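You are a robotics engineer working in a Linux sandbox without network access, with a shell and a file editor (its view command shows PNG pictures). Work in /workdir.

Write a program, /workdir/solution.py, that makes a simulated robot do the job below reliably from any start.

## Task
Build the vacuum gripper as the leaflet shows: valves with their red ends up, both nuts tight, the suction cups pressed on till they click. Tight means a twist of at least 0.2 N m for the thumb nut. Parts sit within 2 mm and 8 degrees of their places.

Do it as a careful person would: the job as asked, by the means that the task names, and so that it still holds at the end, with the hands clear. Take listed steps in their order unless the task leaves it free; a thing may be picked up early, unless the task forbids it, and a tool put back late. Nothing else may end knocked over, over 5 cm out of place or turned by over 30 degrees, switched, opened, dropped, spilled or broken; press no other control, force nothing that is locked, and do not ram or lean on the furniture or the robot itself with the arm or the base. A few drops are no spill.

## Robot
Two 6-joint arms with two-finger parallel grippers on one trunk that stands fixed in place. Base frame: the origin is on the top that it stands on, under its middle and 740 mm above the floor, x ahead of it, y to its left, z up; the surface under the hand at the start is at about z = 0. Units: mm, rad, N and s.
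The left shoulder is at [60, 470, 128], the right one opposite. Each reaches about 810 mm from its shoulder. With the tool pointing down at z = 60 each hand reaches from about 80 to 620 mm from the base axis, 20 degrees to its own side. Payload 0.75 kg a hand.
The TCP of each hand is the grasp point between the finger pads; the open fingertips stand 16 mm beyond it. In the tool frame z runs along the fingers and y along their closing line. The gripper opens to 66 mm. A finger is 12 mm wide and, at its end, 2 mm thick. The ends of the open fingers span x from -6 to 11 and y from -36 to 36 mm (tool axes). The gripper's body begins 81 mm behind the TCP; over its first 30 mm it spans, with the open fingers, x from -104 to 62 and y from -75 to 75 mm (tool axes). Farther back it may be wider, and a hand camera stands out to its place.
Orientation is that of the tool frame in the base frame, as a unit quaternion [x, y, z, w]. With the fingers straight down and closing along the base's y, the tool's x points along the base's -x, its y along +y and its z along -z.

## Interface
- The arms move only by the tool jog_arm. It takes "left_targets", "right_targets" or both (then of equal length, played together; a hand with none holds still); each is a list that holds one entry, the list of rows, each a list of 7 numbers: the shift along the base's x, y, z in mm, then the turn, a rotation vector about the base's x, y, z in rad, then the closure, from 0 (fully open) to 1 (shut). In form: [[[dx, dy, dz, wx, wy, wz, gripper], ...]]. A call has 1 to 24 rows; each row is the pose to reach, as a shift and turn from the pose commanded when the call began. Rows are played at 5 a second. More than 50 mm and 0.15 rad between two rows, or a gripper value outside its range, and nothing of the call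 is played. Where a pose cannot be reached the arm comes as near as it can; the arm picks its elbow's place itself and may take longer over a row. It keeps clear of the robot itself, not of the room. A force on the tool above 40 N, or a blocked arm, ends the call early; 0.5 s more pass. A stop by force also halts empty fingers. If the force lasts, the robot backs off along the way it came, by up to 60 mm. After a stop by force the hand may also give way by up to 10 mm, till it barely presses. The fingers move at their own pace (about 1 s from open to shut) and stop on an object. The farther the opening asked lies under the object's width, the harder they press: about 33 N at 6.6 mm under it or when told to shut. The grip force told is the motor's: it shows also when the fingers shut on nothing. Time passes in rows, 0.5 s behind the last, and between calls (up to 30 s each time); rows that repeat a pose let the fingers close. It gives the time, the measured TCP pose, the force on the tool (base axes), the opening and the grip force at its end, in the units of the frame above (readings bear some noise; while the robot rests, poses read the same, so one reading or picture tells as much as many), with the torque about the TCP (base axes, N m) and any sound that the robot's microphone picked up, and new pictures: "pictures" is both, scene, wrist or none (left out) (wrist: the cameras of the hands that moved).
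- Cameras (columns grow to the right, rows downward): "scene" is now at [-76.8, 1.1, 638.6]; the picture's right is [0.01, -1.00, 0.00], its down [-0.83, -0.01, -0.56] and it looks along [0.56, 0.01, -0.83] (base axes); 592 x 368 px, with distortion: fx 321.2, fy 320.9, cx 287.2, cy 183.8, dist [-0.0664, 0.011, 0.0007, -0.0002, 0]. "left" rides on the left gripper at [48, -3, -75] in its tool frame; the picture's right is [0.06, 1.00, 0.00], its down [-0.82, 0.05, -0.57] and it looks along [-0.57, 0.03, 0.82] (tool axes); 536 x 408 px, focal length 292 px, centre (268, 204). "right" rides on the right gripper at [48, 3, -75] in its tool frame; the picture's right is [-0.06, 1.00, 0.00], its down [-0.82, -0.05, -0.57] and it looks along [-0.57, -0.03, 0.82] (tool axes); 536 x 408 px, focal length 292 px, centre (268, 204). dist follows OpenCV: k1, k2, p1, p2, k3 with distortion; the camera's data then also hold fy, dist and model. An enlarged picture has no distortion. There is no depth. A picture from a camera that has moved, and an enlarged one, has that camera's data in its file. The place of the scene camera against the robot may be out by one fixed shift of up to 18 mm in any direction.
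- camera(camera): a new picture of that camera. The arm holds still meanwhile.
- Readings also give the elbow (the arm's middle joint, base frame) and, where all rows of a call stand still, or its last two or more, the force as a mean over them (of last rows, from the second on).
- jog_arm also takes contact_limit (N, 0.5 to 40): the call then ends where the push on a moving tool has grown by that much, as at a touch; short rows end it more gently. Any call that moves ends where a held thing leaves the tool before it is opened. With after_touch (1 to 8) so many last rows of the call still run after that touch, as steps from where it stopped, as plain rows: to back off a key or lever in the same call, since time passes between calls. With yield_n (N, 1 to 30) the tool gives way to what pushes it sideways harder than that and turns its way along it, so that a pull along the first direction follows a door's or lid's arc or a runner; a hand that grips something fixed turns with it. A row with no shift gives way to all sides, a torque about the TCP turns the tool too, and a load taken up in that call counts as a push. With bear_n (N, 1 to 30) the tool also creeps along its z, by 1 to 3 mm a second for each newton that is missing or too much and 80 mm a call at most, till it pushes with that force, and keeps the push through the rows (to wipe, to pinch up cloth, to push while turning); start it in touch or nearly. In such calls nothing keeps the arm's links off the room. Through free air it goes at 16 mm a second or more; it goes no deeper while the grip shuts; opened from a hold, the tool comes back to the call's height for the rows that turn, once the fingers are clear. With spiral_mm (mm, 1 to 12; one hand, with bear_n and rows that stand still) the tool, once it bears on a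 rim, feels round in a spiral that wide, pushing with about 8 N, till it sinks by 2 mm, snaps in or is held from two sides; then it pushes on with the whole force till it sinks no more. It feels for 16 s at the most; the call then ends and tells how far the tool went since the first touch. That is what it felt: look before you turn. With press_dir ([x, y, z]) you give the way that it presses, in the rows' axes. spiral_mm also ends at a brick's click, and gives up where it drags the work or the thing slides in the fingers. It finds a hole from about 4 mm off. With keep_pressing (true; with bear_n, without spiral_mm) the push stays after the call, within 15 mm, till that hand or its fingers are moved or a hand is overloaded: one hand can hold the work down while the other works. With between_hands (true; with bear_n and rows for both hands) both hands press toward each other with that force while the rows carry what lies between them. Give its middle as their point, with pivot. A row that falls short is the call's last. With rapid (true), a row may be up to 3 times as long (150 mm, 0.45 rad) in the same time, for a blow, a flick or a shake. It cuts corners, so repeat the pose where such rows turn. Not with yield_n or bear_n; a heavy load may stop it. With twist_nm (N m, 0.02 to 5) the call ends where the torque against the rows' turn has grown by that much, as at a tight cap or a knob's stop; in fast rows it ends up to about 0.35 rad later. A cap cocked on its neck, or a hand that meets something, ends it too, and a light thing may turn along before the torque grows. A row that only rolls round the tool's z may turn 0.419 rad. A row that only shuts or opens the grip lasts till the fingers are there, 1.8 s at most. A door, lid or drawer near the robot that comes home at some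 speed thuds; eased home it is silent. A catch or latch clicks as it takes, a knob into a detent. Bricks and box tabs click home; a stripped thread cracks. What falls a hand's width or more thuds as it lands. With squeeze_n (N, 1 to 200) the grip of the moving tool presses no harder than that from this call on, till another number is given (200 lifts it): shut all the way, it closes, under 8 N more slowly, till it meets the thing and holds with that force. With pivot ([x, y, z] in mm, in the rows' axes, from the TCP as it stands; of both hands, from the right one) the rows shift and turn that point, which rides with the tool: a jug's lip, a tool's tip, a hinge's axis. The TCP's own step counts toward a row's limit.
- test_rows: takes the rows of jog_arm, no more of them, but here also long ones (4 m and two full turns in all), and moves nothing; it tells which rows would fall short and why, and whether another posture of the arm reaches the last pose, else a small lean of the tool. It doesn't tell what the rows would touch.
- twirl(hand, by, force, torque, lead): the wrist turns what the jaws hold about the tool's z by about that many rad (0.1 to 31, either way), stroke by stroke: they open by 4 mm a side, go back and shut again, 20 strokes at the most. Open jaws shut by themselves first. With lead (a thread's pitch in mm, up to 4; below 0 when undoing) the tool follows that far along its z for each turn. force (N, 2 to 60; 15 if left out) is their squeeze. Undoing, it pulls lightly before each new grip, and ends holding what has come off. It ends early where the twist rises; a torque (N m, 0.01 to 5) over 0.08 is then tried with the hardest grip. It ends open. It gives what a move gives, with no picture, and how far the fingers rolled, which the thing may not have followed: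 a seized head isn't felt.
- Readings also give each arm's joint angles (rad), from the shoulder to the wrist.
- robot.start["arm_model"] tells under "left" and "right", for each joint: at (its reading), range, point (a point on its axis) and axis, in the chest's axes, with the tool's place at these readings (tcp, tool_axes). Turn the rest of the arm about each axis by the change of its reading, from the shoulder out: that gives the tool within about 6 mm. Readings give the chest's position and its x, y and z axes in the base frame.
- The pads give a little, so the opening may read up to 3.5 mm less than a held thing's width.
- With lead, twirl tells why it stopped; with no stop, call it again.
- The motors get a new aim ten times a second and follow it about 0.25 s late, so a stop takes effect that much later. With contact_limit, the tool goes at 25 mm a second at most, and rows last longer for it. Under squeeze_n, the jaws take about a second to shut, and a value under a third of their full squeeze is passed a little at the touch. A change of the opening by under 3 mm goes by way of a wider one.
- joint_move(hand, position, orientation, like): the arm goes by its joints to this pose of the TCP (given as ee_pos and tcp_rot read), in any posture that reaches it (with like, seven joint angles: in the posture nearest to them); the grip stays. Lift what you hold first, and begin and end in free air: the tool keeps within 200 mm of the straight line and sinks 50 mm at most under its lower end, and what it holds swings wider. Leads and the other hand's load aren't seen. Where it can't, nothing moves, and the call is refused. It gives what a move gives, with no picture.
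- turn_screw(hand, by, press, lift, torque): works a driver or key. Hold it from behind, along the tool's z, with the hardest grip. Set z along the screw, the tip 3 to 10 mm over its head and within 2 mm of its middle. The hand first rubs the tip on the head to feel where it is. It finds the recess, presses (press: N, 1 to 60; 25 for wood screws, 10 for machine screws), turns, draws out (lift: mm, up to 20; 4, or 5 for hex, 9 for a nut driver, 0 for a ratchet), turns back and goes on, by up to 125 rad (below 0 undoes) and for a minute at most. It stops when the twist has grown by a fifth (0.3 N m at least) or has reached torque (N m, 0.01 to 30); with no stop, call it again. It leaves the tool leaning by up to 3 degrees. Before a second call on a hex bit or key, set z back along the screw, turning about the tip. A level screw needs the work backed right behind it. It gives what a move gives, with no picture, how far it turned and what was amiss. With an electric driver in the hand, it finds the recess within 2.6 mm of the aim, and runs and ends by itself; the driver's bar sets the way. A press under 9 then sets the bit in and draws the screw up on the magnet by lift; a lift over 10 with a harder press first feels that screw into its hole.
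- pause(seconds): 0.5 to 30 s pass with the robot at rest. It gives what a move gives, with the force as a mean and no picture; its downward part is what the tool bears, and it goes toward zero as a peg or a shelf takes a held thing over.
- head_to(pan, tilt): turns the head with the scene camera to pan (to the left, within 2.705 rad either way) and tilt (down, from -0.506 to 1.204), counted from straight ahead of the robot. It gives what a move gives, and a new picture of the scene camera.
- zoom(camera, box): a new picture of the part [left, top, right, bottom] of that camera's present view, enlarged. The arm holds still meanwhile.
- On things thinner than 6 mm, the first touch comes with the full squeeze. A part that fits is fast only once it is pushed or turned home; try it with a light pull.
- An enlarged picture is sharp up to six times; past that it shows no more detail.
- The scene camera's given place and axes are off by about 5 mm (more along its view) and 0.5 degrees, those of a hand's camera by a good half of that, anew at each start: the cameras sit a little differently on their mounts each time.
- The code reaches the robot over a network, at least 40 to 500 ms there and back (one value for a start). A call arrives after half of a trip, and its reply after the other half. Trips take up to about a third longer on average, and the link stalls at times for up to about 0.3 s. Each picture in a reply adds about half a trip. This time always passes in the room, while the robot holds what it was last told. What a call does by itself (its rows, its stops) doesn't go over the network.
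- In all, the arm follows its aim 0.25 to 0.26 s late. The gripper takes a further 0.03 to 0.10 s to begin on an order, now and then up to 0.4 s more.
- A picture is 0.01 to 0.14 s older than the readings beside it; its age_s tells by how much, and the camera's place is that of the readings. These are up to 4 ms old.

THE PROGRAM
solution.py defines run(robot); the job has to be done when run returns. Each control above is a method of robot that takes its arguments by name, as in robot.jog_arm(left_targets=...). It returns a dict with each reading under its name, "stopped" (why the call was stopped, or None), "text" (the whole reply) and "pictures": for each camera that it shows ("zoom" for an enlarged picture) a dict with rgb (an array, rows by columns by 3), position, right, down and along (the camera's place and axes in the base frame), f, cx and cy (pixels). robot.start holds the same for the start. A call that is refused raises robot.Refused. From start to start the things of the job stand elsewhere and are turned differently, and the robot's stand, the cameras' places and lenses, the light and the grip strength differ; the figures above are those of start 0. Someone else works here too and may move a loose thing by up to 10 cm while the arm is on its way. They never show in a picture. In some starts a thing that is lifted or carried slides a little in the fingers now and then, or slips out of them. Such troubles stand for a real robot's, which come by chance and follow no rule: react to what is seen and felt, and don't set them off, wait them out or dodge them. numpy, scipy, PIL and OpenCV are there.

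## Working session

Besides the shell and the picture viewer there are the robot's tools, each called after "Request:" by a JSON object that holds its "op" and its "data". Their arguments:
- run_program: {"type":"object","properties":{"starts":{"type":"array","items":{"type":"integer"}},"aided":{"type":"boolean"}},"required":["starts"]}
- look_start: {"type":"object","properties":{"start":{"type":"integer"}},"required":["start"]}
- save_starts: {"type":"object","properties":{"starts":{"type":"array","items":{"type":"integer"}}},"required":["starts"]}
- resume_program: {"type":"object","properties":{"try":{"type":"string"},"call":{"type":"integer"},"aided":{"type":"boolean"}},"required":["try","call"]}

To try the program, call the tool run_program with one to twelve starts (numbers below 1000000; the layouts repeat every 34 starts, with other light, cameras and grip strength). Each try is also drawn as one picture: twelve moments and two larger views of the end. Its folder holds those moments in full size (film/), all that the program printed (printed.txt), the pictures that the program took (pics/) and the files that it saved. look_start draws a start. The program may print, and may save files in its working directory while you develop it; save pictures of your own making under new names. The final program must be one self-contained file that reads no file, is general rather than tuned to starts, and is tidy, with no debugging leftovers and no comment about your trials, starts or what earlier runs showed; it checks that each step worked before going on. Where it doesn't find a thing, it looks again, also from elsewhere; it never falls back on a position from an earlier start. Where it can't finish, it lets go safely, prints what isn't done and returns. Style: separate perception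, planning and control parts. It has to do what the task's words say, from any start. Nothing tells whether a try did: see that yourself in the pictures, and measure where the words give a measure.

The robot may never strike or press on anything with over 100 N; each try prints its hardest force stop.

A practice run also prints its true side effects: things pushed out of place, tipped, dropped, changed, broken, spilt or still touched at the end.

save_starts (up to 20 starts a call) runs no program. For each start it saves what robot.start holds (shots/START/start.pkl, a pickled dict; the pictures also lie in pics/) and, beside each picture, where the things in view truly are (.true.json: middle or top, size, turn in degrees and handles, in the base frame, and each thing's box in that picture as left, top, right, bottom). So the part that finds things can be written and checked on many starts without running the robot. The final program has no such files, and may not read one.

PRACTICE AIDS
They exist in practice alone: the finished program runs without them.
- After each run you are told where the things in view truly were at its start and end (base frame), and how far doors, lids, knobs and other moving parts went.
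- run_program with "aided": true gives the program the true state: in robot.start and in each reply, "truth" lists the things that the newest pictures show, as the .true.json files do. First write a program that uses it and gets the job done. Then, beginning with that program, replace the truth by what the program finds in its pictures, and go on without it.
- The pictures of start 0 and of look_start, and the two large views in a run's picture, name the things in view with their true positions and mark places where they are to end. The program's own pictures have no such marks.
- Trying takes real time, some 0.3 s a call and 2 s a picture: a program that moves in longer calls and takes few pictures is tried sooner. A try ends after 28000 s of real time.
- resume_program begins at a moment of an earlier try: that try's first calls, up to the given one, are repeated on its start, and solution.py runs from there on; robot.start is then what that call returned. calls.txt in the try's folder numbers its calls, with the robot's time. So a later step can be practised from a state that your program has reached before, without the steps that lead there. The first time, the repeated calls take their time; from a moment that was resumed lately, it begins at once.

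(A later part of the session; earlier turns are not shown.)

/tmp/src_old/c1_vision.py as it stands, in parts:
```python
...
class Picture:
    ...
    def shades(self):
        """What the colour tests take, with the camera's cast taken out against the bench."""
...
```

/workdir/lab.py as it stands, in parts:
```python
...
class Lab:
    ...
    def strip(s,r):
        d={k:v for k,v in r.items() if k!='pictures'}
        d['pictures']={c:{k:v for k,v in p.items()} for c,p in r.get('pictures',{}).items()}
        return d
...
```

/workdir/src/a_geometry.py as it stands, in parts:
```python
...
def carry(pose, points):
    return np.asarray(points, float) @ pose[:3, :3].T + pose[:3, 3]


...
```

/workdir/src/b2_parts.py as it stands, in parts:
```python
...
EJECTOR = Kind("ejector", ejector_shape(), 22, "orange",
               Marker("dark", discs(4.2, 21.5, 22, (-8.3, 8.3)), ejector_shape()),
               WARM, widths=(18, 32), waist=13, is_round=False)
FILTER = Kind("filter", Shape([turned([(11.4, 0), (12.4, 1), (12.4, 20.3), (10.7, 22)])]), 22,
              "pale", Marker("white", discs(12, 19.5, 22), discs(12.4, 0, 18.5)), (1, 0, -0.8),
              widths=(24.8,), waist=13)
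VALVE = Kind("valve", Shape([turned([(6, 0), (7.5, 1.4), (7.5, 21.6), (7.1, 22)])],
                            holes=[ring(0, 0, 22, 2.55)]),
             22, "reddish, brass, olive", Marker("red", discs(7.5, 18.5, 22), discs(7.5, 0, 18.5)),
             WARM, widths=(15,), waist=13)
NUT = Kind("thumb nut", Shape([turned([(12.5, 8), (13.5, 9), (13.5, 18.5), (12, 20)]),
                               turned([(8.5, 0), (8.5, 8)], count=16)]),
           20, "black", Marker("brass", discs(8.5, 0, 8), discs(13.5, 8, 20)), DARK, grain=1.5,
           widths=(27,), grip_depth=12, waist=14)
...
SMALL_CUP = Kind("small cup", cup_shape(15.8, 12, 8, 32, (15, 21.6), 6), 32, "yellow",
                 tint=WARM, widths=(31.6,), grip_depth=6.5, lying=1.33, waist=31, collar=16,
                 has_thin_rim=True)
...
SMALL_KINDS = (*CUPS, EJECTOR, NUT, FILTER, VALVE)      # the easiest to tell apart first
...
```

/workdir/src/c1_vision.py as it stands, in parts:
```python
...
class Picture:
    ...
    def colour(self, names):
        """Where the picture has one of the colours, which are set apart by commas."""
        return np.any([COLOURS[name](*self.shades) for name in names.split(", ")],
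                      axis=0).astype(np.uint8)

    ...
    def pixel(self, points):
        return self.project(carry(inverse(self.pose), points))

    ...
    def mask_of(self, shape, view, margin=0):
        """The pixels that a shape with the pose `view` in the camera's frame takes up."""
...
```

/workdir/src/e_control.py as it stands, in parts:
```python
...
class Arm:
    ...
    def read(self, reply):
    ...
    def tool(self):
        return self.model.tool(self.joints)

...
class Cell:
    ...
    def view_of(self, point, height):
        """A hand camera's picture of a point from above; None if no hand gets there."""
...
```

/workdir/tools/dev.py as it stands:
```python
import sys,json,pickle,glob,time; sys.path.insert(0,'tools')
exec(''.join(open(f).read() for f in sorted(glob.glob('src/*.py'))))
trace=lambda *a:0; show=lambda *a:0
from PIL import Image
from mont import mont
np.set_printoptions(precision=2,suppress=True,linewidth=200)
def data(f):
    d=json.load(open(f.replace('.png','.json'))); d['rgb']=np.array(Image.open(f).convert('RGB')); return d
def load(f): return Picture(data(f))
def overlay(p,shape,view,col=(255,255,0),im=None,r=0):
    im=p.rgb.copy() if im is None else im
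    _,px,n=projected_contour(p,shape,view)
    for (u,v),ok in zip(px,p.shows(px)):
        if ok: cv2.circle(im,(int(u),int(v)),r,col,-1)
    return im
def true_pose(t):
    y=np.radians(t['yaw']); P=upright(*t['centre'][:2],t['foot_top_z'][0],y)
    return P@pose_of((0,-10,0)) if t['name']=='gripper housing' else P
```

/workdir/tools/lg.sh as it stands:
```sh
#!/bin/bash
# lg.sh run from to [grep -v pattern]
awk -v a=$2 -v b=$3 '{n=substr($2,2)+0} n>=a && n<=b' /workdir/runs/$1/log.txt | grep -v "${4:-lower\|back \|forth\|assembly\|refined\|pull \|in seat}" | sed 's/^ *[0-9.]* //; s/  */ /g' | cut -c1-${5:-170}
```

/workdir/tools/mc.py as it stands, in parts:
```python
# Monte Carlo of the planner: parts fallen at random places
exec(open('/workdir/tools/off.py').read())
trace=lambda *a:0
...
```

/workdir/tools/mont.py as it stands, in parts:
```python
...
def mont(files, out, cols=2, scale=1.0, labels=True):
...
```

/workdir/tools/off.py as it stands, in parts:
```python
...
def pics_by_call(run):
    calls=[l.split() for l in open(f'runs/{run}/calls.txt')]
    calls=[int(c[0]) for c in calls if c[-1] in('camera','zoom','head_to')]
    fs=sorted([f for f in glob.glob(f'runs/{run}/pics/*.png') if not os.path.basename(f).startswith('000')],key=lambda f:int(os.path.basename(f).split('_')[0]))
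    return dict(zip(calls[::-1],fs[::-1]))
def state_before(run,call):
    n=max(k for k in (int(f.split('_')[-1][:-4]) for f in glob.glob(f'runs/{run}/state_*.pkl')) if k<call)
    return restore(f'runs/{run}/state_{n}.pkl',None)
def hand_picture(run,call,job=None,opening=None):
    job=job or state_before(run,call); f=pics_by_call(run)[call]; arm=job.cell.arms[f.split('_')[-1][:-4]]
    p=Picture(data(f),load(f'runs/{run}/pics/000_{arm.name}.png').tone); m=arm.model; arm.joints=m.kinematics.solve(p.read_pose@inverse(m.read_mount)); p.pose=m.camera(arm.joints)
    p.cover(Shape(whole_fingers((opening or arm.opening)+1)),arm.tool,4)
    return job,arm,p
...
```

View /workdir/v/a.png

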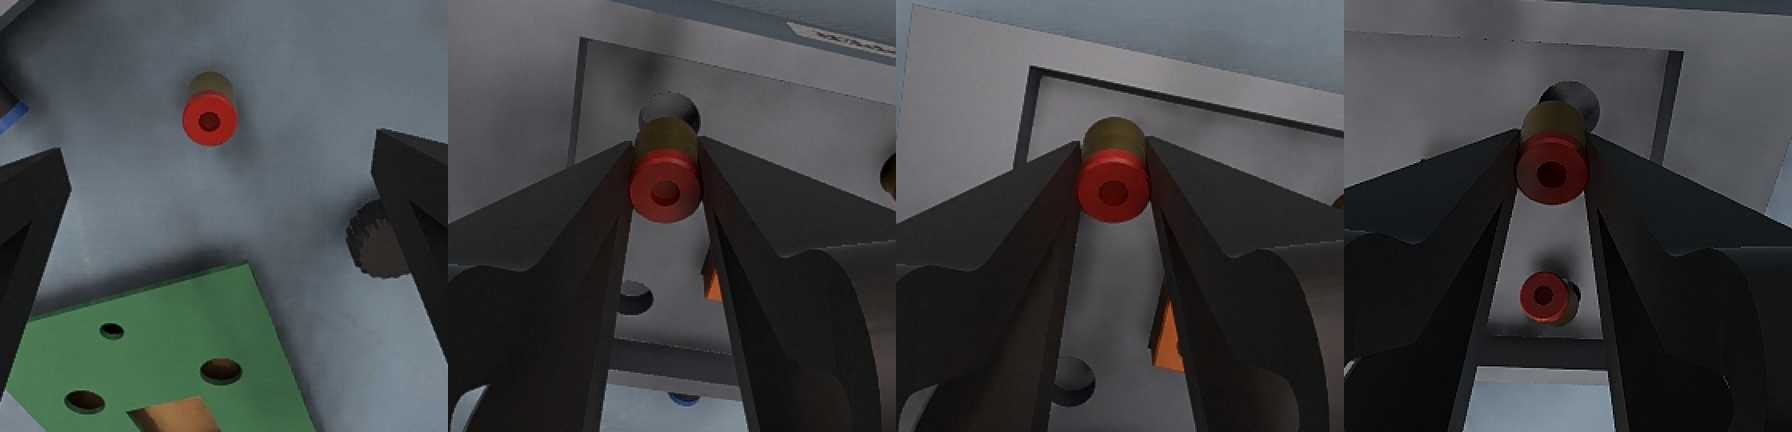

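View /workdir/v/b.png

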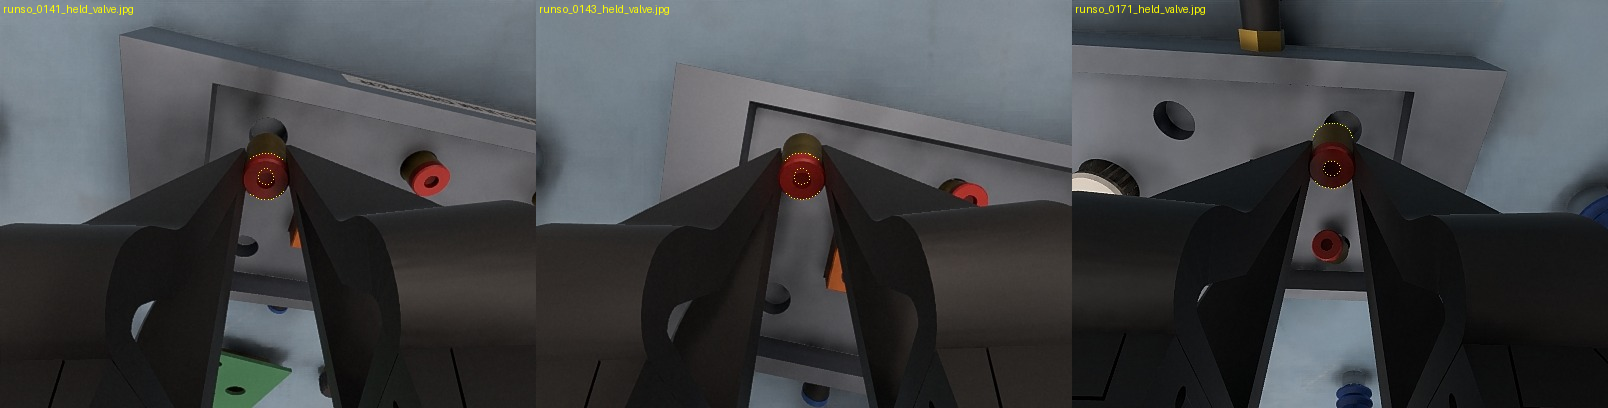

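```bash
cd /workdir && cat > /tmp/t2.py <<'E'
import glob,re,numpy as np,collections
st=collections.defaultdict(list)
for f in sorted(glob.glob('runs/02[367]_*/log.txt')):
    for l in open(f):
        m=re.match(r'\s*([\d.]+) #(\d+)\s+held (\D+?) (\[.*?\]) (\[.*?\]) (\d+) (\d+)',l)
        if m:
            a=np.array(m[4][1:-1].split(),float); b=np.array(m[5][1:-1].split(),float)
            st[m[3]].append((np.linalg.norm(a),np.linalg.norm(b),int(m[6])/int(m[7])))
            if np.linalg.norm(a)>3 or np.linalg.norm(b)>6: print(f.split('/')[1],m[2],m[3],a,b,m[6],m[7])
        elif re.match(r'\s*([\d.]+) #(\d+)\s+held \D+$',l): print(f.split('/')[1],l.strip())
for k,v in st.items():
    v=np.array(v); print(k,len(v),np.percentile(v[:,0],[50,90]).round(1),np.percentile(v[:,1],[50,90]).round(1),np.percentile(v[:,2],[10,50]).round(2))
E
python /tmp/t2.py
```

```text
023_start0 118 valve [-1.91  0.04  0.6 ] [-0.    7.57  0.  ] 35 47
023_start0 174 valve [ 0.15  0.16 -0.24] [-0.02 -8.66 -0.01] 47 59
023_start0 248 cup plate [ 2.19 -0.2   1.52] [ 0.07 -9.82  0.11] 81 95
023_start1 137 valve [ 0.73 -0.04 -4.38] [ 0.01 -2.42 -0.  ] 32 40
023_start1 155 valve [ 1.58 -0.1  -3.3 ] [ 0.01 -2.23 -0.  ] 34 44
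023_start2 173 valve [ 0.25 -0.14 -4.42] [ 0.01 -2.43  0.  ] 35 42
023_start2 197 valve [ 0.5   0.04 -2.65] [ 0.   -8.89  0.  ] 66 78
023_start2 214 valve [ 1.8  -0.16 -2.5 ] [ 0.04 -2.42  0.  ] 40 48
023_start2 233 valve [ 1.8  -0.14 -3.15] [ 0.01 -1.78  0.  ] 34 43
023_start3 86 valve [-0.73  0.01  2.32] [-0.    7.26 -0.  ] 52 52
023_start3 103 valve [-2.3  -0.09  0.14] [ 0.01  6.81 -0.01] 46 47
023_start3 170 valve [ 1.18  0.03 -3.08] [ 0.  -2.7 -0. ] 34 44
023_start3 232 gasket [ 0.59  0.1  -0.07] [  6.03 -13.15   0.88] 109 114
023_start4 120 valve [ 0.21  0.02 -3.97] [ 0.02 -1.02  0.  ] 34 42
023_start4 139 valve [ 1.77  0.04 -4.06] [ 0.01 -1.53 -0.  ] 36 41
023_start4 156 valve [ 0.85  0.1  -3.03] [0.  0.1 0. ] 68 78
023_start4 299 thumb nut [-3.63 -0.03  3.97] [ -0.   -13.82  -0.  ] 69 84
023_start4 302 thumb nut [-1.51  0.07 -0.48] [-0.   11.09 -0.  ] 58 75
023_start4 304 thumb nut [-0.83  0.07 -1.22] [ 0.   10.46 -0.  ] 62 75
023_start6 140 valve [ 1.9  -0.03 -3.01] [ 0.   -1.88  0.  ] 34 43
023_start6 159 valve [ 2.49  0.02 -2.73] [-0. -2.  0.] 35 44
023_start7 80 valve [-1.98 -0.01  0.68] [ 0.    7.61 -0.  ] 44 46
023_start7 145 valve [ 2.64  0.08 -2.34] [-0.02 -2.84 -0.  ] 37 48
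023_start7 160 valve [ 1.69  0.07 -3.34] [ 0.02 -2.14 -0.  ] 34 43
023_start8 143 valve [ 1.36 -0.01 -2.94] [-0.   -2.03 -0.  ] 37 43
023_start8 297 thumb nut [4.28 0.04 6.81] [-0.    0.74  0.  ] 78 78
026_start10 79 valve [ 1.98 -0.08 -3.33] [ 0.02 -2.47 -0.  ] 37 45
026_start10 129 valve [ 1.54 -0.04 -2.79] [ 0.02 -2.9  -0.  ] 34 45
026_start12 82 valve [-2.1  -0.05  1.24] [ 0.    6.79 -0.  ] 47 47
026_start12 102 valve [-2.75 -0.04  1.65] [ 0.   6.5 -0. ] 46 55
026_start12 123 valve [-2.34 -0.01  0.88] [ 0.   6.8 -0. ] 46 47
026_start12 144 valve [ 2.12 -0.05 -3.27] [ 0.01 -2.73 -0.  ] 33 41
026_start12 163 valve [ 1.47  0.03 -3.68] [-0.   -2.77 -0.  ] 34 43
026_start12 301 thumb nut [-1.45 -0.02  2.7 ] [0.   0.75 0.  ] 58 58
026_start13 81 valve [-2.23 -0.12  0.43] [ 0.01  7.04 -0.01] 46 47
026_start13 98 valve [-2.07 -0.05  4.56] [ 0.01  7.62 -0.  ] 47 55
026_start13 120 valve [ 0.62 -0.11 -3.93] [ 0.01 -2.2  -0.  ] 33 43
026_start13 139 valve [-1.15 -0.21  3.24] [0.02 4.09 0.  ] 39 49
026_start13 177 valve [ 1.36 -0.26 -2.75] [ 0.01 -2.94 -0.  ] 34 43
026_start14 78 valve [ 0.09  0.1  -4.78] [-0.01 -2.56 -0.  ] 31 40
026_start14 96 valve [ 1.91 -0.05 -3.7 ] [ 0.02 -2.06 -0.  ] 33 42
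026_start14 155 valve [ 1.18  0.06 -3.7 ] [ 0.02 -2.35  0.  ] 34 43
026_start14 431 large cup [-3.27  0.08  0.2 ] [ 8.72 -1.98 -0.01] 115 154
026_start16 85 valve [-1.23  0.19  3.57] [-0.    8.14  0.  ] 55 63
026_start16 127 valve [ 1.31 -0.05 -3.95] [ 0.02 -2.14  0.  ] 32 43
026_start16 146 valve [ 1.92 -0.16 -3.13] [ 0.03 -1.77  0.  ] 33 47
026_start16 166 valve [ 1.37 -0.   -4.43] [ 0.02 -1.61  0.  ] 33 43
026_start16 205 valve [ 0.46 -0.02 -5.43] [ 0.02 -2.45  0.  ] 31 42
026_start16 222 gasket [-1.35 -0.02  5.41] [0.02 1.11 0.02] 112 116
026_start2 139 valve [ 2.25 -0.02 -2.65] [ 0.01 -1.41 -0.  ] 35 44
026_start2 175 valve [ 1.96 -0.03 -3.11] [ 0.   -2.39 -0.  ] 36 44
026_start2 199 valve [ 1.64 -0.1  -3.01] [ 0.   -1.52  0.  ] 33 43
026_start4 57 filter [-3.47  0.18 -0.51] [-0.01  6.03  0.  ] 51 60
026_start4 59 filter [-2.68  0.1   1.5 ] [-0.01  8.74  0.  ] 49 64
026_start4 214.7 #144    held valve
026_start4 160 valve [ 1.3   0.04 -4.15] [ 0.01 -1.66 -0.  ] 34 42
026_start4 177 valve [ 1.34  0.33 -1.83] [-0.01 -6.97 -0.01] 66 77
026_start4 203 valve [ 2.3   0.13 -3.73] [-0.02 -2.1   0.  ] 30 43
026_start5 59 filter [ 0.83 -0.13  2.89] [ 0.02  0.22 -0.  ] 75 76
026_start5 95 valve [-1.54 -0.06 -3.08] [ 0.01 -1.15  0.  ] 33 41
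026_start5 137 valve [ 1.43 -0.1  -3.64] [ 0.02 -2.31  0.  ] 35 44
026_start5 157 valve [ 1.45 -0.1  -3.82] [ 0.01 -2.07 -0.  ] 33 42
026_start5 193 valve [ 2.46 -0.11 -2.63] [ 0.01 -1.91  0.  ] 36 46
026_start6 179 valve [ 2.86  0.06 -2.35] [-0.01 -2.27  0.  ] 32 45
026_start9 69 filter [-2.13 -0.04  2.51] [ 0.01  7.53 -0.  ] 53 74
026_start9 112 valve [-2.08 -0.08  1.73] [ 0.01  6.17 -0.  ] 50 50
026_start9 129 valve [-3.69  0.05  3.31] [ 0.02  6.6  -0.  ] 37 49
026_start9 151 valve [ 1.3   0.   -2.88] [-0.   -2.12  0.  ] 40 48
027_start0 97 valve [-1.72  0.01  0.86] [-0.    7.14  0.  ] 37 50
027_start0 237 cup plate [ 2.18 -0.2  -0.36] [  0.09 -10.84   0.11] 87 99
027_start1 772.1 #475    held large cup
027_start1 553 large cup [ 2.42 -0.11 -0.17] [-11.51  -4.24  -0.42] 97 111
027_start12 61 filter [-0.08  0.04 -4.8 ] [-1.000e-02 -3.057e+01 -0.000e+00] 61 85
027_start12 63 filter [ 2.08 -0.1   4.52] [-0.   27.16  0.  ] 68 69
027_start12 85 valve [-2.75 -0.07  0.55] [ 0.01  6.38 -0.  ] 47 47
027_start12 141 valve [-0.66 -0.18  0.61] [  0.   -25.48   0.  ] 68 81
027_start12 203 valve [ 1.4  -0.07 -2.72] [ 0.01 -1.68  0.  ] 38 44
027_start17 572 large cup [-0.66 -0.01 -3.17] [ 2.38  0.87 -0.  ] 91 123
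027_start17 677 large cup [-3.07 -0.1  -0.1 ] [-2.59  4.53  0.01] 106 149
027_start19 219 valve [-0.94 -0.16 -0.5 ] [-0.000e+00  2.046e+01 -1.000e-02] 71 80
027_start19 512 large cup [-3.77  0.12  2.44] [-0.42  8.49 -0.  ] 146 169
027_start19 601 small cup [-4.34 -0.1   2.13] [-3.06  7.56 -0.  ] 94 135
027_start3 166 valve [ 1.04 -0.02 -3.64] [-0.    2.07 -0.  ] 37 43
027_start3 256 gasket [ 0.48 -0.03  1.94] [  6.15 -10.33   0.46] 92 122
027_start3 605 small cup [ 0.02 -0.19 -0.06] [ 6.24 -0.56  0.06] 87 114
027_start4 273 valve [ 0.05 -0.04 -3.92] [-0.   18.22 -0.  ] 69 78
027_start7 179 valve [ 1.01  0.02 -2.87] [ 0.02 -1.22  0.  ] 40 47
027_start9 65 ejector [ 3.21 -0.18  1.53] [-0.03  1.05 -0.  ] 139 147
027_start9 189 valve [ 0.25  0.02 -3.06] [-0.    2.6  -0.01] 34 42
ejector 29 [1.1 2.5] [1.1 1.6] [0.84 0.96]
filter 37 [0.7 3.2] [0.5 6.6] [0.71 0.9 ]
valve 230 [1.2 3.7] [1.1 4.2] [0.73 0.8 ]
gasket 29 [0.9 2.1] [0.3 1.2] [0.91 0.95]
cup plate 31 [0.8 1.9] [0.2 0.7] [0.8  0.85]
thumb nut 74 [0.7 2.3] [0.5 1.8] [0.95 0.98]
large cup 83 [0.9 2.4] [0.7 2.5] [0.77 0.88]
small cup 50 [0.7 1.5] [1.5 4.6] [0.7  0.83]
```

```bash
cd /workdir && cat > tools/heldset.py <<'E'
exec(open('/workdir/tools/off.py').read())
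import re
def held_cases(pat='runs/027_*'):
    out=[]
    for d in sorted(glob.glob(pat)):
        run=os.path.basename(d)
        for l in open(d+'/log.txt'):
            m=re.match(r'\s*([\d.]+) #(\d+)\s+held ([a-z ]+?)( \[|$)',l.rstrip())
            if m: out.append((run,int(m[2]),m[3],l[l.index('held'):].strip()))
    return out
def held_case(run,call):
    job=state_before(run,call); f=pics_by_call(run)[call]; arm=job.cell.arms[f.split('_')[-1][:-4]]
    job,arm,p=hand_picture(run,call,job,arm.load.opening)
    return job,arm,p
E
cat > /tmp/t3.py <<'E'
exec(open('/workdir/tools/heldset.py').read())
C=held_cases(); ims=[]
rng=np.random.default_rng(0)
for k in SMALL_KINDS:
    cs=[c for c in C if c[2]==k.name]
    for i in rng.choice(len(cs),6,replace=False):
        run,call=cs[i][:2]
        job,arm,p=held_case(run,call)
        mask=p.colour(k.colour); mk=p.colour(k.marker.colour) if k.marker else mask*0
        c=p.pixel(carry(arm.tool@arm.load.held,(0,0,k.height/2))).astype(int); h=75
        sl=np.s_[c[1]-h:c[1]+h,c[0]-h:c[0]+h]
        m=np.dstack([mk*255,mask*255,p.covered*120]).astype(np.uint8)
        ims.append(np.hstack([p.rgb[sl],m[sl]]))
mont(ims,'v/a.png',6,1.0)
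E
python /tmp/t3.py
```

```text
(no output)
```

View /workdir/v/a.png

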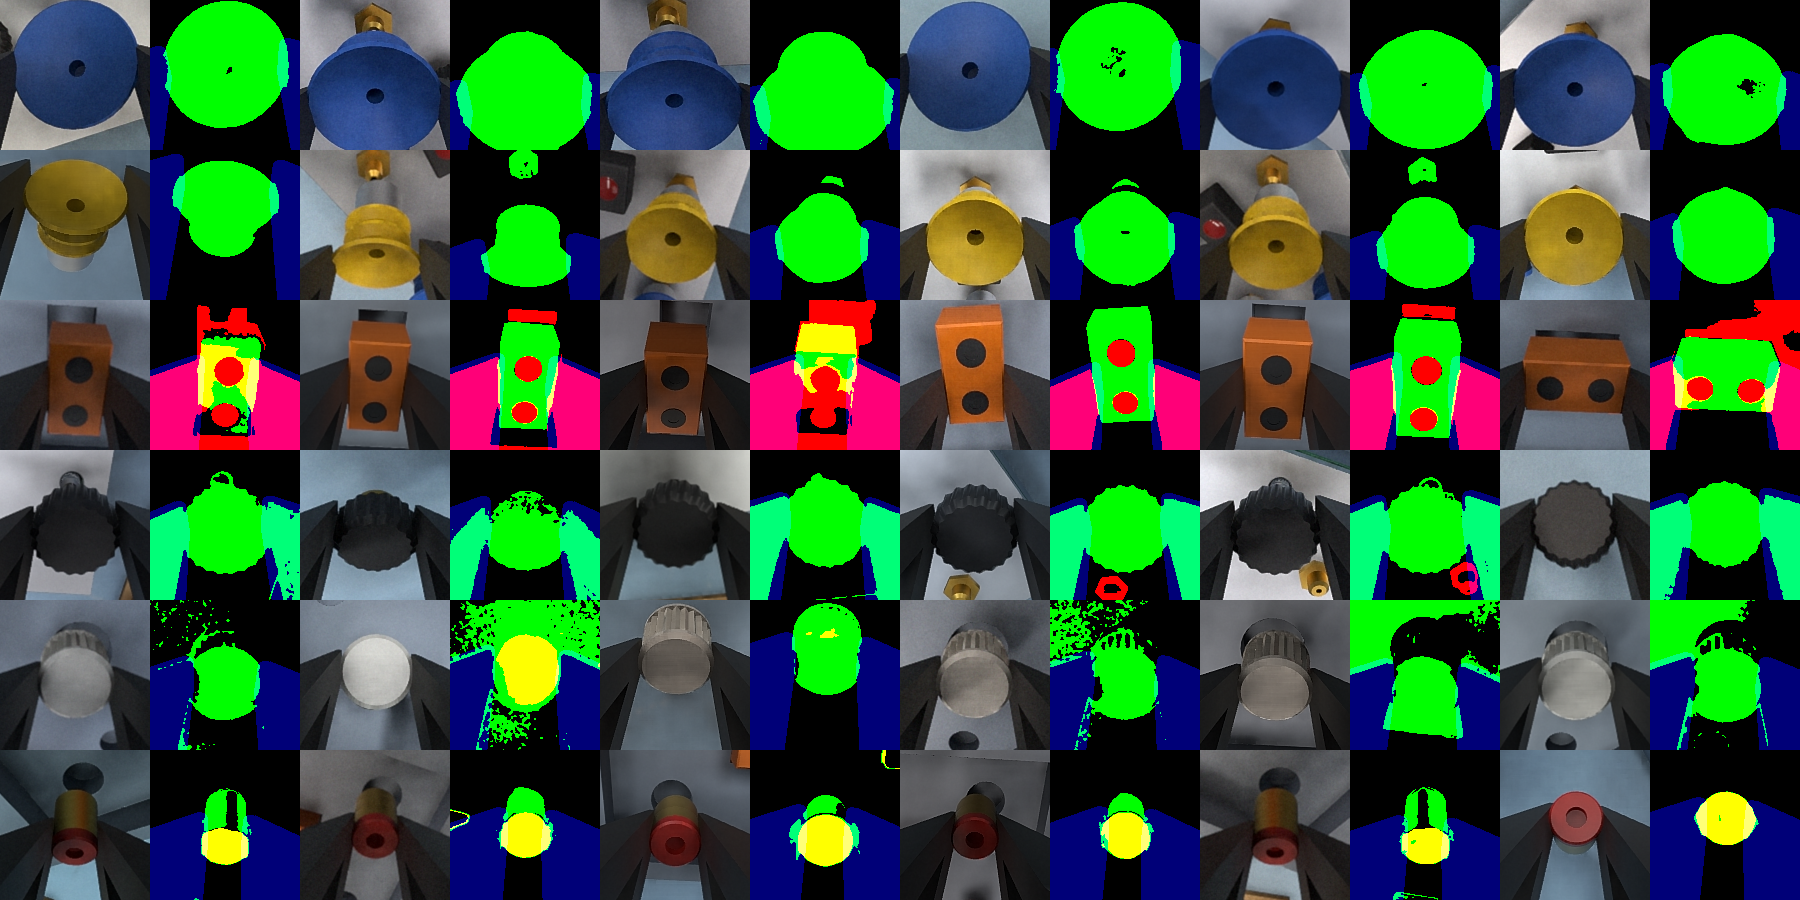

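```bash
cd /workdir && cat > /tmp/t3.py <<'E'
exec(open('/workdir/tools/heldset.py').read())
C=held_cases('runs/02[67]_*'); ims=[]
rng=np.random.default_rng(0)
def plot(r,b,rgb,name):
    im=np.full((440,440,3),255,np.uint8)
    for t in np.arange(-1.5,1.51,0.25):
        x=int((t+0.75)*200); y=int((0.6-t)*200)
        col=(150,150,150) if abs(t)<1e-6 else (225,225,225)
        cv2.line(im,(x,0),(x,440),col); cv2.line(im,(0,y),(440,y),col)
    x=((r+0.75)*200).astype(int).clip(0,439); y=((0.6-b)*200).astype(int).clip(0,439)
    im[y,x]=rgb
    cv2.putText(im,name,(5,430),0,0.6,(0,0,0)); return im
for k in (EJECTOR,VALVE,FILTER,SMALL_CUP,NUT):
    cs=[c for c in C if c[2]==k.name]; R=[];B=[];RGB=[]
    for i in rng.choice(len(cs),min(25,len(cs)),replace=False):
        run,call=cs[i][:2]
        try: job,arm,p=held_case(run,call)
        except Exception as e: continue
        m=cv2.erode(p.mask_of(k.shape,p.view_of(arm.tool@arm.load.held)),np.ones((11,11)))&(1-p.covered)
        s=m>0; R+=[p.shades[0][s][::3]]; B+=[p.shades[1][s][::3]]; RGB+=[p.rgb[s][::3]]
    ims.append(plot(np.concatenate(R),np.concatenate(B),np.concatenate(RGB),k.name))
job,arm,p=held_case('027_start12',141)
R=[];B=[];RGB=[]
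for run,call,*_ in C[::25]:
    try: job,arm,p=held_case(run,call)
    except Exception: continue
    s=(p.covered==0); R+=[p.shades[0][s][::23]]; B+=[p.shades[1][s][::23]]; RGB+=[p.rgb[s][::23]]
ims.append(plot(np.concatenate(R),np.concatenate(B),np.concatenate(RGB),'all'))
mont(ims,'v/a.png',3,1.0)
E
python /tmp/t3.py; tools/lg.sh 027_start17 58 112 "lower\|assembly" 200
```

```text
#62 in seat [ 0.03 0.27 -0.82 -0.14 0.64 0.07] 130 144
#62 seated True ('ejector c', [3.2, -3.0, 0.0], 0)
#62 FETCH filter left tilt 0 24.8 7.0 upright [539. 283. 11.] seat [-38. 0.]
#64 refined [-0.16 0.02 -0.48] 110 116
#64 seen [ 0.88 2.68 -0.48 -0.01 -0.04 -0. ] upright 0.95
#68 gripped 23.5 [1.27 0.12 0.17]
#68 DELIVER filter seat [192. 70. 6.] lean 0 tool 0 1
#70 [jog_arm] None heard: thud
#72 DROPPED filter [226. 131. 179.] 16 25
#72 SETBACK test drop [('filter cartridge', [256.0, 367.0, 13.0], 90)]
#72 LOST filter [193.14 66.36 204.55]
#78 stand [94.4 95.41] [ 180.1 -211.44 0.09] 53 240
#78 survey gas96 cup96 lar95 lar93 lar88 lar87 sma80 sma74 thu75 thu66 fil(lying)72 val87 val84 val84 val80 val79 val78 1 4
#80 refined [-1.79 -0.25 -0.37] 32 116
#80 FETCH filter left tilt 0 24.8 7.0 upright [251. 370. 11.] seat [-38. 0.]
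#82 refined [ 0.91 0.04 -1.33] 113 116
#82 seen [ 1.75 11.46 11.07 87.96 -2.64 -2.75] lying 0.97
#82 FETCH filter left tilt 32 24.8 7.0 lying [252. 370. 11.] seat [-38. 0.]
#85 refined [ 0.45 -0.04 0.7 ] 101 116
#85 seen [ 0.45 -0.04 0.7 0.78 0.1 0.45] lying 0.87
#91 gripped 23.5 [-1.09 0.59 -0.08]
#91 DELIVER filter seat [193. 70. 6.] lean 0 tool 32 1
#94 held filter [ 0.92 -0.03 -0.63] [0. 0.12 0. ] 49 50
#101 in seat [0.47 0.09 1.2 0.01 0.06 0.02] 77 77
#101 seated True ('filter ca', [2.4, -3.1, 0.0], 180)
#101 FETCH valve right tilt 16 15 7.0 upright [ 514. -109. 11.] seat [ 0. -32.]
#104 refined [ 0.21 0.61 -1.35] 76 102
#104 seen [-1.63 0.21 -1.35 0.03 -0.02 0. ] upright 0.75
```

View /workdir/v/a.png

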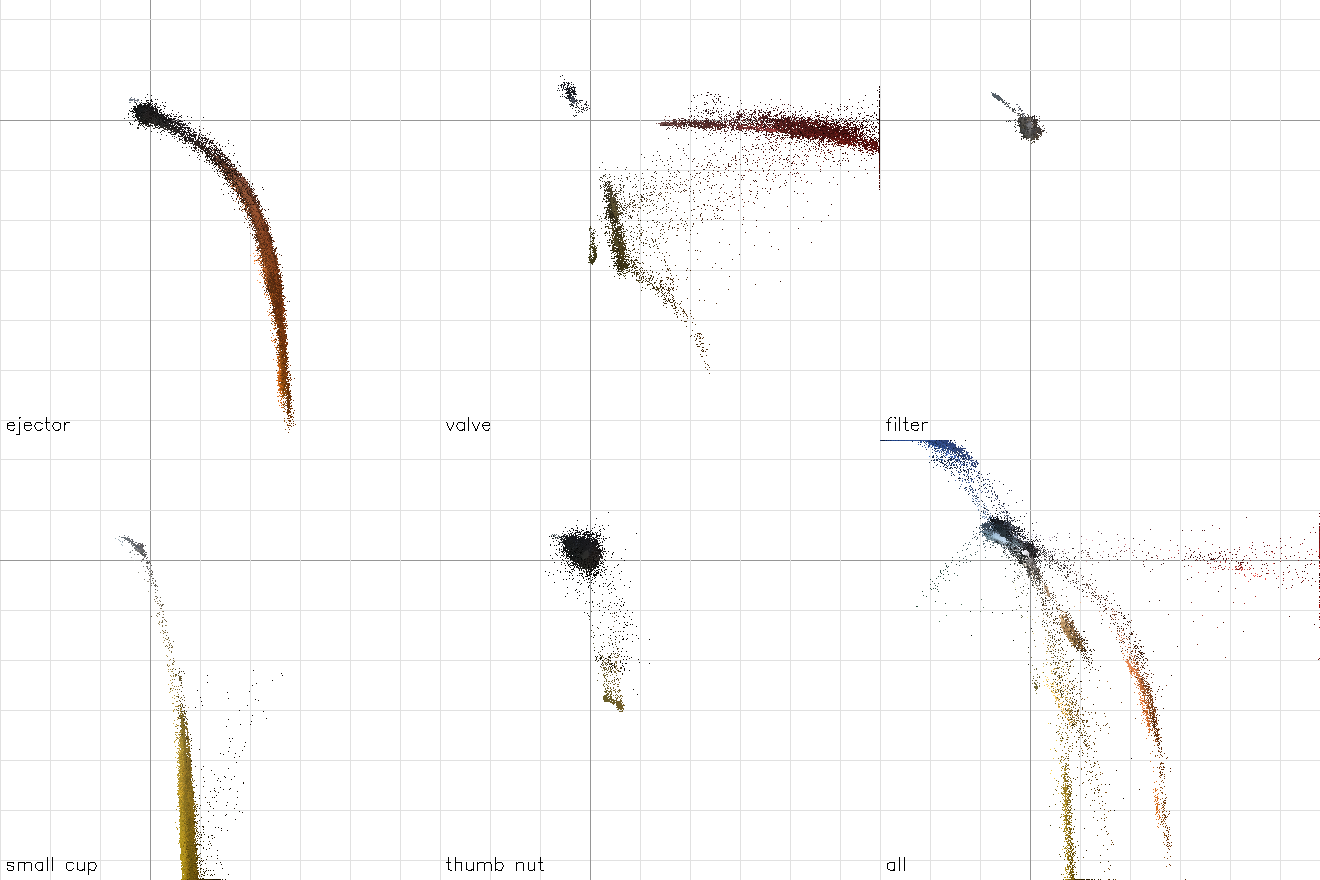

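```bash
cd /workdir && cat > /tmp/t1.py <<'E'
exec(open('/workdir/tools/off.py').read())
ims=[]
def crop(run,c,at,h=60):
    job,arm,p=hand_picture(run,c)
    u=p.pixel(np.array(at,float)).astype(int) if at is not None else np.array([268,185])
    im=np.pad(p.rgb,((h,h),(h,h),(0,0)))[u[1]:u[1]+2*h,u[0]:u[0]+2*h]
    return cv2.resize(im,None,fx=3,fy=3,interpolation=cv2.INTER_CUBIC)
run='027_start17'
ims=[crop(run,64,(539,283,11)),crop(run,80,(252,370,11)),crop(run,82,(252,370,11)),crop(run,85,(252,370,11)),crop(run,94,None),crop(run,101,(193,70,17))]
import subprocess
print(subprocess.run("grep -h 'FETCH filter' -r runs/027*/log.txt -H | cut -c1-130",shell=True,capture_output=True,text=True).stdout)
mont(ims,'v/a.png',3,1.0)
E
python /tmp/t1.py
```

```text
runs/027_start0/log.txt: 101.1 #51 FETCH filter left tilt 0 24.8 7.0 upright [478. 385.  11.] seat [-38.   0.]
runs/027_start1/log.txt:  97.0 #52 FETCH filter left tilt 0 24.8 7.0 upright [426. 321.  11.] seat [-38.   0.]
runs/027_start10/log.txt: 104.2 #56 FETCH filter left tilt 0 24.8 7.0 upright [383. 503.  11.] seat [-38.   0.]
runs/027_start12/log.txt:  99.8 #53 FETCH filter left tilt 8 24.8 7.0 upright [433. 243.  11.] seat [-38.   0.]
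runs/027_start17/log.txt: 118.6 #62 FETCH filter left tilt 0 24.8 7.0 upright [539. 283.  11.] seat [-38.   0.]
runs/027_start17/log.txt: 151.5 #80 FETCH filter left tilt 0 24.8 7.0 upright [251. 370.  11.] seat [-38.   0.]
runs/027_start17/log.txt: 154.9 #82 FETCH filter left tilt 32 24.8 7.0 lying [252. 370.  11.] seat [-38.   0.]
runs/027_start19/log.txt: 114.7 #58 FETCH filter left tilt 0 24.8 7.0 upright [200. 155.  11.] seat [-38.   0.]
runs/027_start3/log.txt: 112.8 #65 FETCH filter left tilt 0 24.8 7.0 upright [378. 264.  11.] seat [-38.   0.]
runs/027_start4/log.txt:  89.3 #48 FETCH filter left tilt 0 24.8 7.0 upright [320. 161.  11.] seat [-38.   0.]
runs/027_start4/log.txt: 116.0 #65 FETCH filter left tilt 0 24.8 7.0 upright [257.  31.  27.] seat [-38.   0.]
runs/027_start7/log.txt: 100.7 #52 FETCH filter left tilt 0 24.8 7.0 upright [579. 305.  11.] seat [-38.   0.]
runs/027_start9/log.txt: 148.0 #75 FETCH filter left tilt 8 24.8 7.0 upright [412. 141.  11.] seat [-38.   0.]
```

View /workdir/v/a.png

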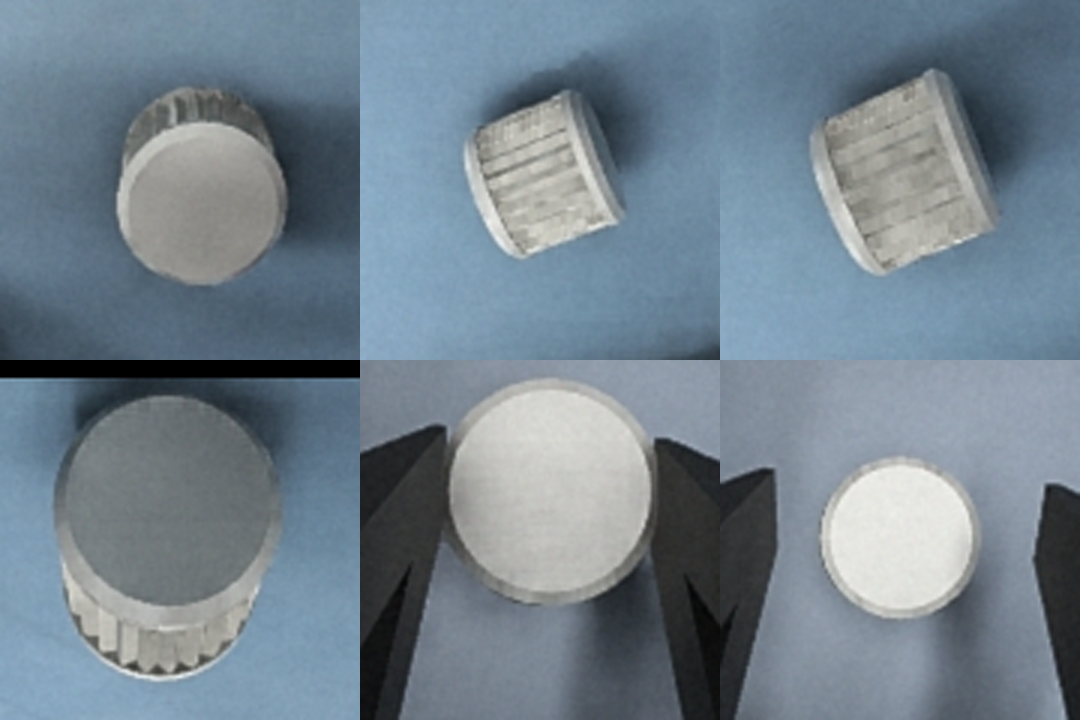

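```bash
cd /workdir && ls runs/027_start12/pics | head -8; ls runs/027_start12 | grep -v "^o_\|^state" ; cat runs/027_start12/pics/020_*.json | head -c 900; echo; tools/lg.sh 027_start11 50 125 "lower\|assembly\|stand" 190 | head -70
```

```text
000_left.json
000_left.png
000_right.json
000_right.png
000_scene.json
000_scene.png
001_scene.json
001_scene.png
calls.txt
film
film.png
log.txt
pics
printed.txt
solution.py

#61 FETCH ejector left tilt 24 18 7.0 upright [629. 301. 11.] seat [38. 0.]
#63 refined [ 1.69 -0.91 0.96] 88 193
#63 seen [ 2.63 -9.26 0. 0. 0. 0. ] upright 0.46
#63 FETCH ejector left tilt 32 18 7.0 upright [632. 291. 11.] seat [38. 0.]
#65 refined [-0.33 2.14 0.83] 124 147
#65 seen [-2.48 10.6 0.83 0.1 0.04 6.31] upright 0.84
#65 FETCH ejector left tilt 24 18 7.0 upright [629. 302. 12.] seat [38. 0.]
#67 refined [-0.12 0.48 -0.69] 65 169
#67 seen [ 3.28 -11.35 15.17 -84.42 -30.19 -2.61] lying 0.38
#67 FETCH ejector left tilt 47 18 7.0 lying [629. 301. 16.] seat [38. 0.]
#69 refined [-0.34 0.27 -0.39] 46 178
#69 refined [ 1.81 -0.34 0.74] 55 195
#69 seen [ -1.3 1.84 -16. 85.86 25.43 -2.34] upright 0.28
#69 FETCH ejector left tilt 32 18 7.0 upright [631. 293. 11.] seat [38. 0.]
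#71 refined [-0.41 2.09 0.91] 128 137
#71 seen [-1.94 9.06 0.91 0.09 0.03 6.48] upright 0.93
#71 FETCH ejector left tilt 24 18 7.0 upright [629. 302. 12.] seat [38. 0.]
#73 refined [ 1.47 -1.29 1.32] 71 193
#73 seen [ 2.28 -8.79 -0.91 -0.09 -0.03 -6.48] upright 0.37
#73 FETCH ejector left tilt 32 18 7.0 upright [632. 293. 11.] seat [38. 0.]
#75 refined [-0.31 2.46 1.1 ] 140 150
#75 seen [-2.43 8.61 1.1 0.1 0.04 6.36] upright 0.93
#75 FETCH ejector left tilt 24 18 7.0 upright [629. 301. 12.] seat [38. 0.]
#77 refined [-2.3 7.59 1.52] 177 193
#77 seen [ 0.03 -0.1 0.42 0. -0.04 0.05] upright 0.92
#87 [jog_arm] stopped in row 2 (left hand): the force on the tool passed its limit at 40 N (the readings are from after the stop); the commanded pose is now the measured one stopped in row 2
#87 SETBACK the left arm was stopped: stopped in row 2 (left hand): the force on the tool passed its limit at 40 N (the readings are from after the stop); the commanded pose is now the measu
#92 survey gas98 cup96 lar94 lar91 lar91 lar90 sma92 sma67 thu84 thu69 fil95 val81 val79 val77 val76 val76 val76 1 4
#94 FETCH ejector left tilt 16 18 7.0 upright [630. 300. 11.] seat [38. 0.]
#97 refined [-1.63 2.12 0.37] 193 193
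#97 seen [-1.63 2.12 0.37 -0.02 -0. -8.25] upright 1.0
#100 gripped 16.8 [-0.77 -0.57 0.06]
#100 DELIVER ejector seat [183. 100. 6.] lean 0 tool 16 1
#102 [jog_arm] None heard: thud
#104 DROPPED ejector [490. 217. 180.] 9 27
#104 SETBACK test drop [('ejector cartridge', [374.0, 249.0, 9.0], 90)]
#104 LOST ejector [398.07 174.03 205.27]
#110 survey gas99 cup96 lar94 lar91 lar90 lar90 sma92 sma67 eje55 thu85 thu67 fil96 val81 val79 val79 val78 val77 val76 1 4
#110 FETCH ejector left tilt 0 18 7.0 upright [373. 246. 11.] seat [38. 0.]
#112 refined [-0.95 -0.2 0.66] 102 141
#112 seen [ 6.62 -0.61 22.66 79.88 -155.98 -2.33] upside down 0.72
#112 FETCH ejector left tilt 142 18 4.0 upside down [379. 245. 12.] seat [38. 0.]
#114 refined [ 0.26 -0.32 -0.99] 62 100
#114 refined [-0.09 0.45 0.51] 69 140
#114 seen [ -0.67 -10.33 -6.66 90. -7.7 1.31] lying 0.49
#114 FETCH ejector left tilt 40 18 2.5 lying [379. 246. 16.] seat [38. 0.]
#116 refined [ 0.42 0.67 -0.14] 27 147
#116 refined [ 0.42 0.67 -0.14] 27 147
#116 SETBACK the ejector isn't where it was seen [('ejector cartridge', [374.0, 249.0, 9.0], 90)]
#122 survey gas99 cup97 lar94 lar92 lar90 lar89 sma92 sma66 thu86 thu68 fil96 val80 val79 val77 val77 val77 val75 1 4cat: 'runs/027_start12/pics/020_*.json': No such file or directory
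```

```bash
cd /workdir && cat > /tmp/t1.py <<'E'
exec(open('/workdir/tools/off.py').read())
run='027_start11'
ims=[]
for c in (63,65,97):
    job,arm,p=hand_picture(run,c,opening=66)
    im=p.rgb.copy()
    for sh in job.layout.furniture[:1]:
        cs=p.pixel(sh.corners).astype(int)
        for i in range(4): cv2.line(im,tuple(map(int,cs[i])),tuple(map(int,cs[(i+1)%4])),(255,255,0))
    ims.append(im)
print(job.layout.furniture[0].corners)
f=sorted(glob.glob(f'runs/{run}/film/*'))
print(f[:3])
ims.append(load(f'runs/{run}/pics/001_scene.png').rgb)
mont(ims,'v/a.png',2,1.3)
E
python /tmp/t1.py
```

```text
[[ 511.29 -141.25    0.  ]
 [ 520.83 -142.81   -2.57]
 [ 589.62  276.98   -2.57]
 [ 580.09  278.54    0.  ]
 [ 587.4  -153.72  289.92]
 [ 596.94 -155.28  287.35]
 [ 665.73  264.5   287.35]
 [ 656.2   266.07  289.92]]
['runs/027_start11/film/00_0s.png', 'runs/027_start11/film/01_19s.png', 'runs/027_start11/film/02_46s.png']
```

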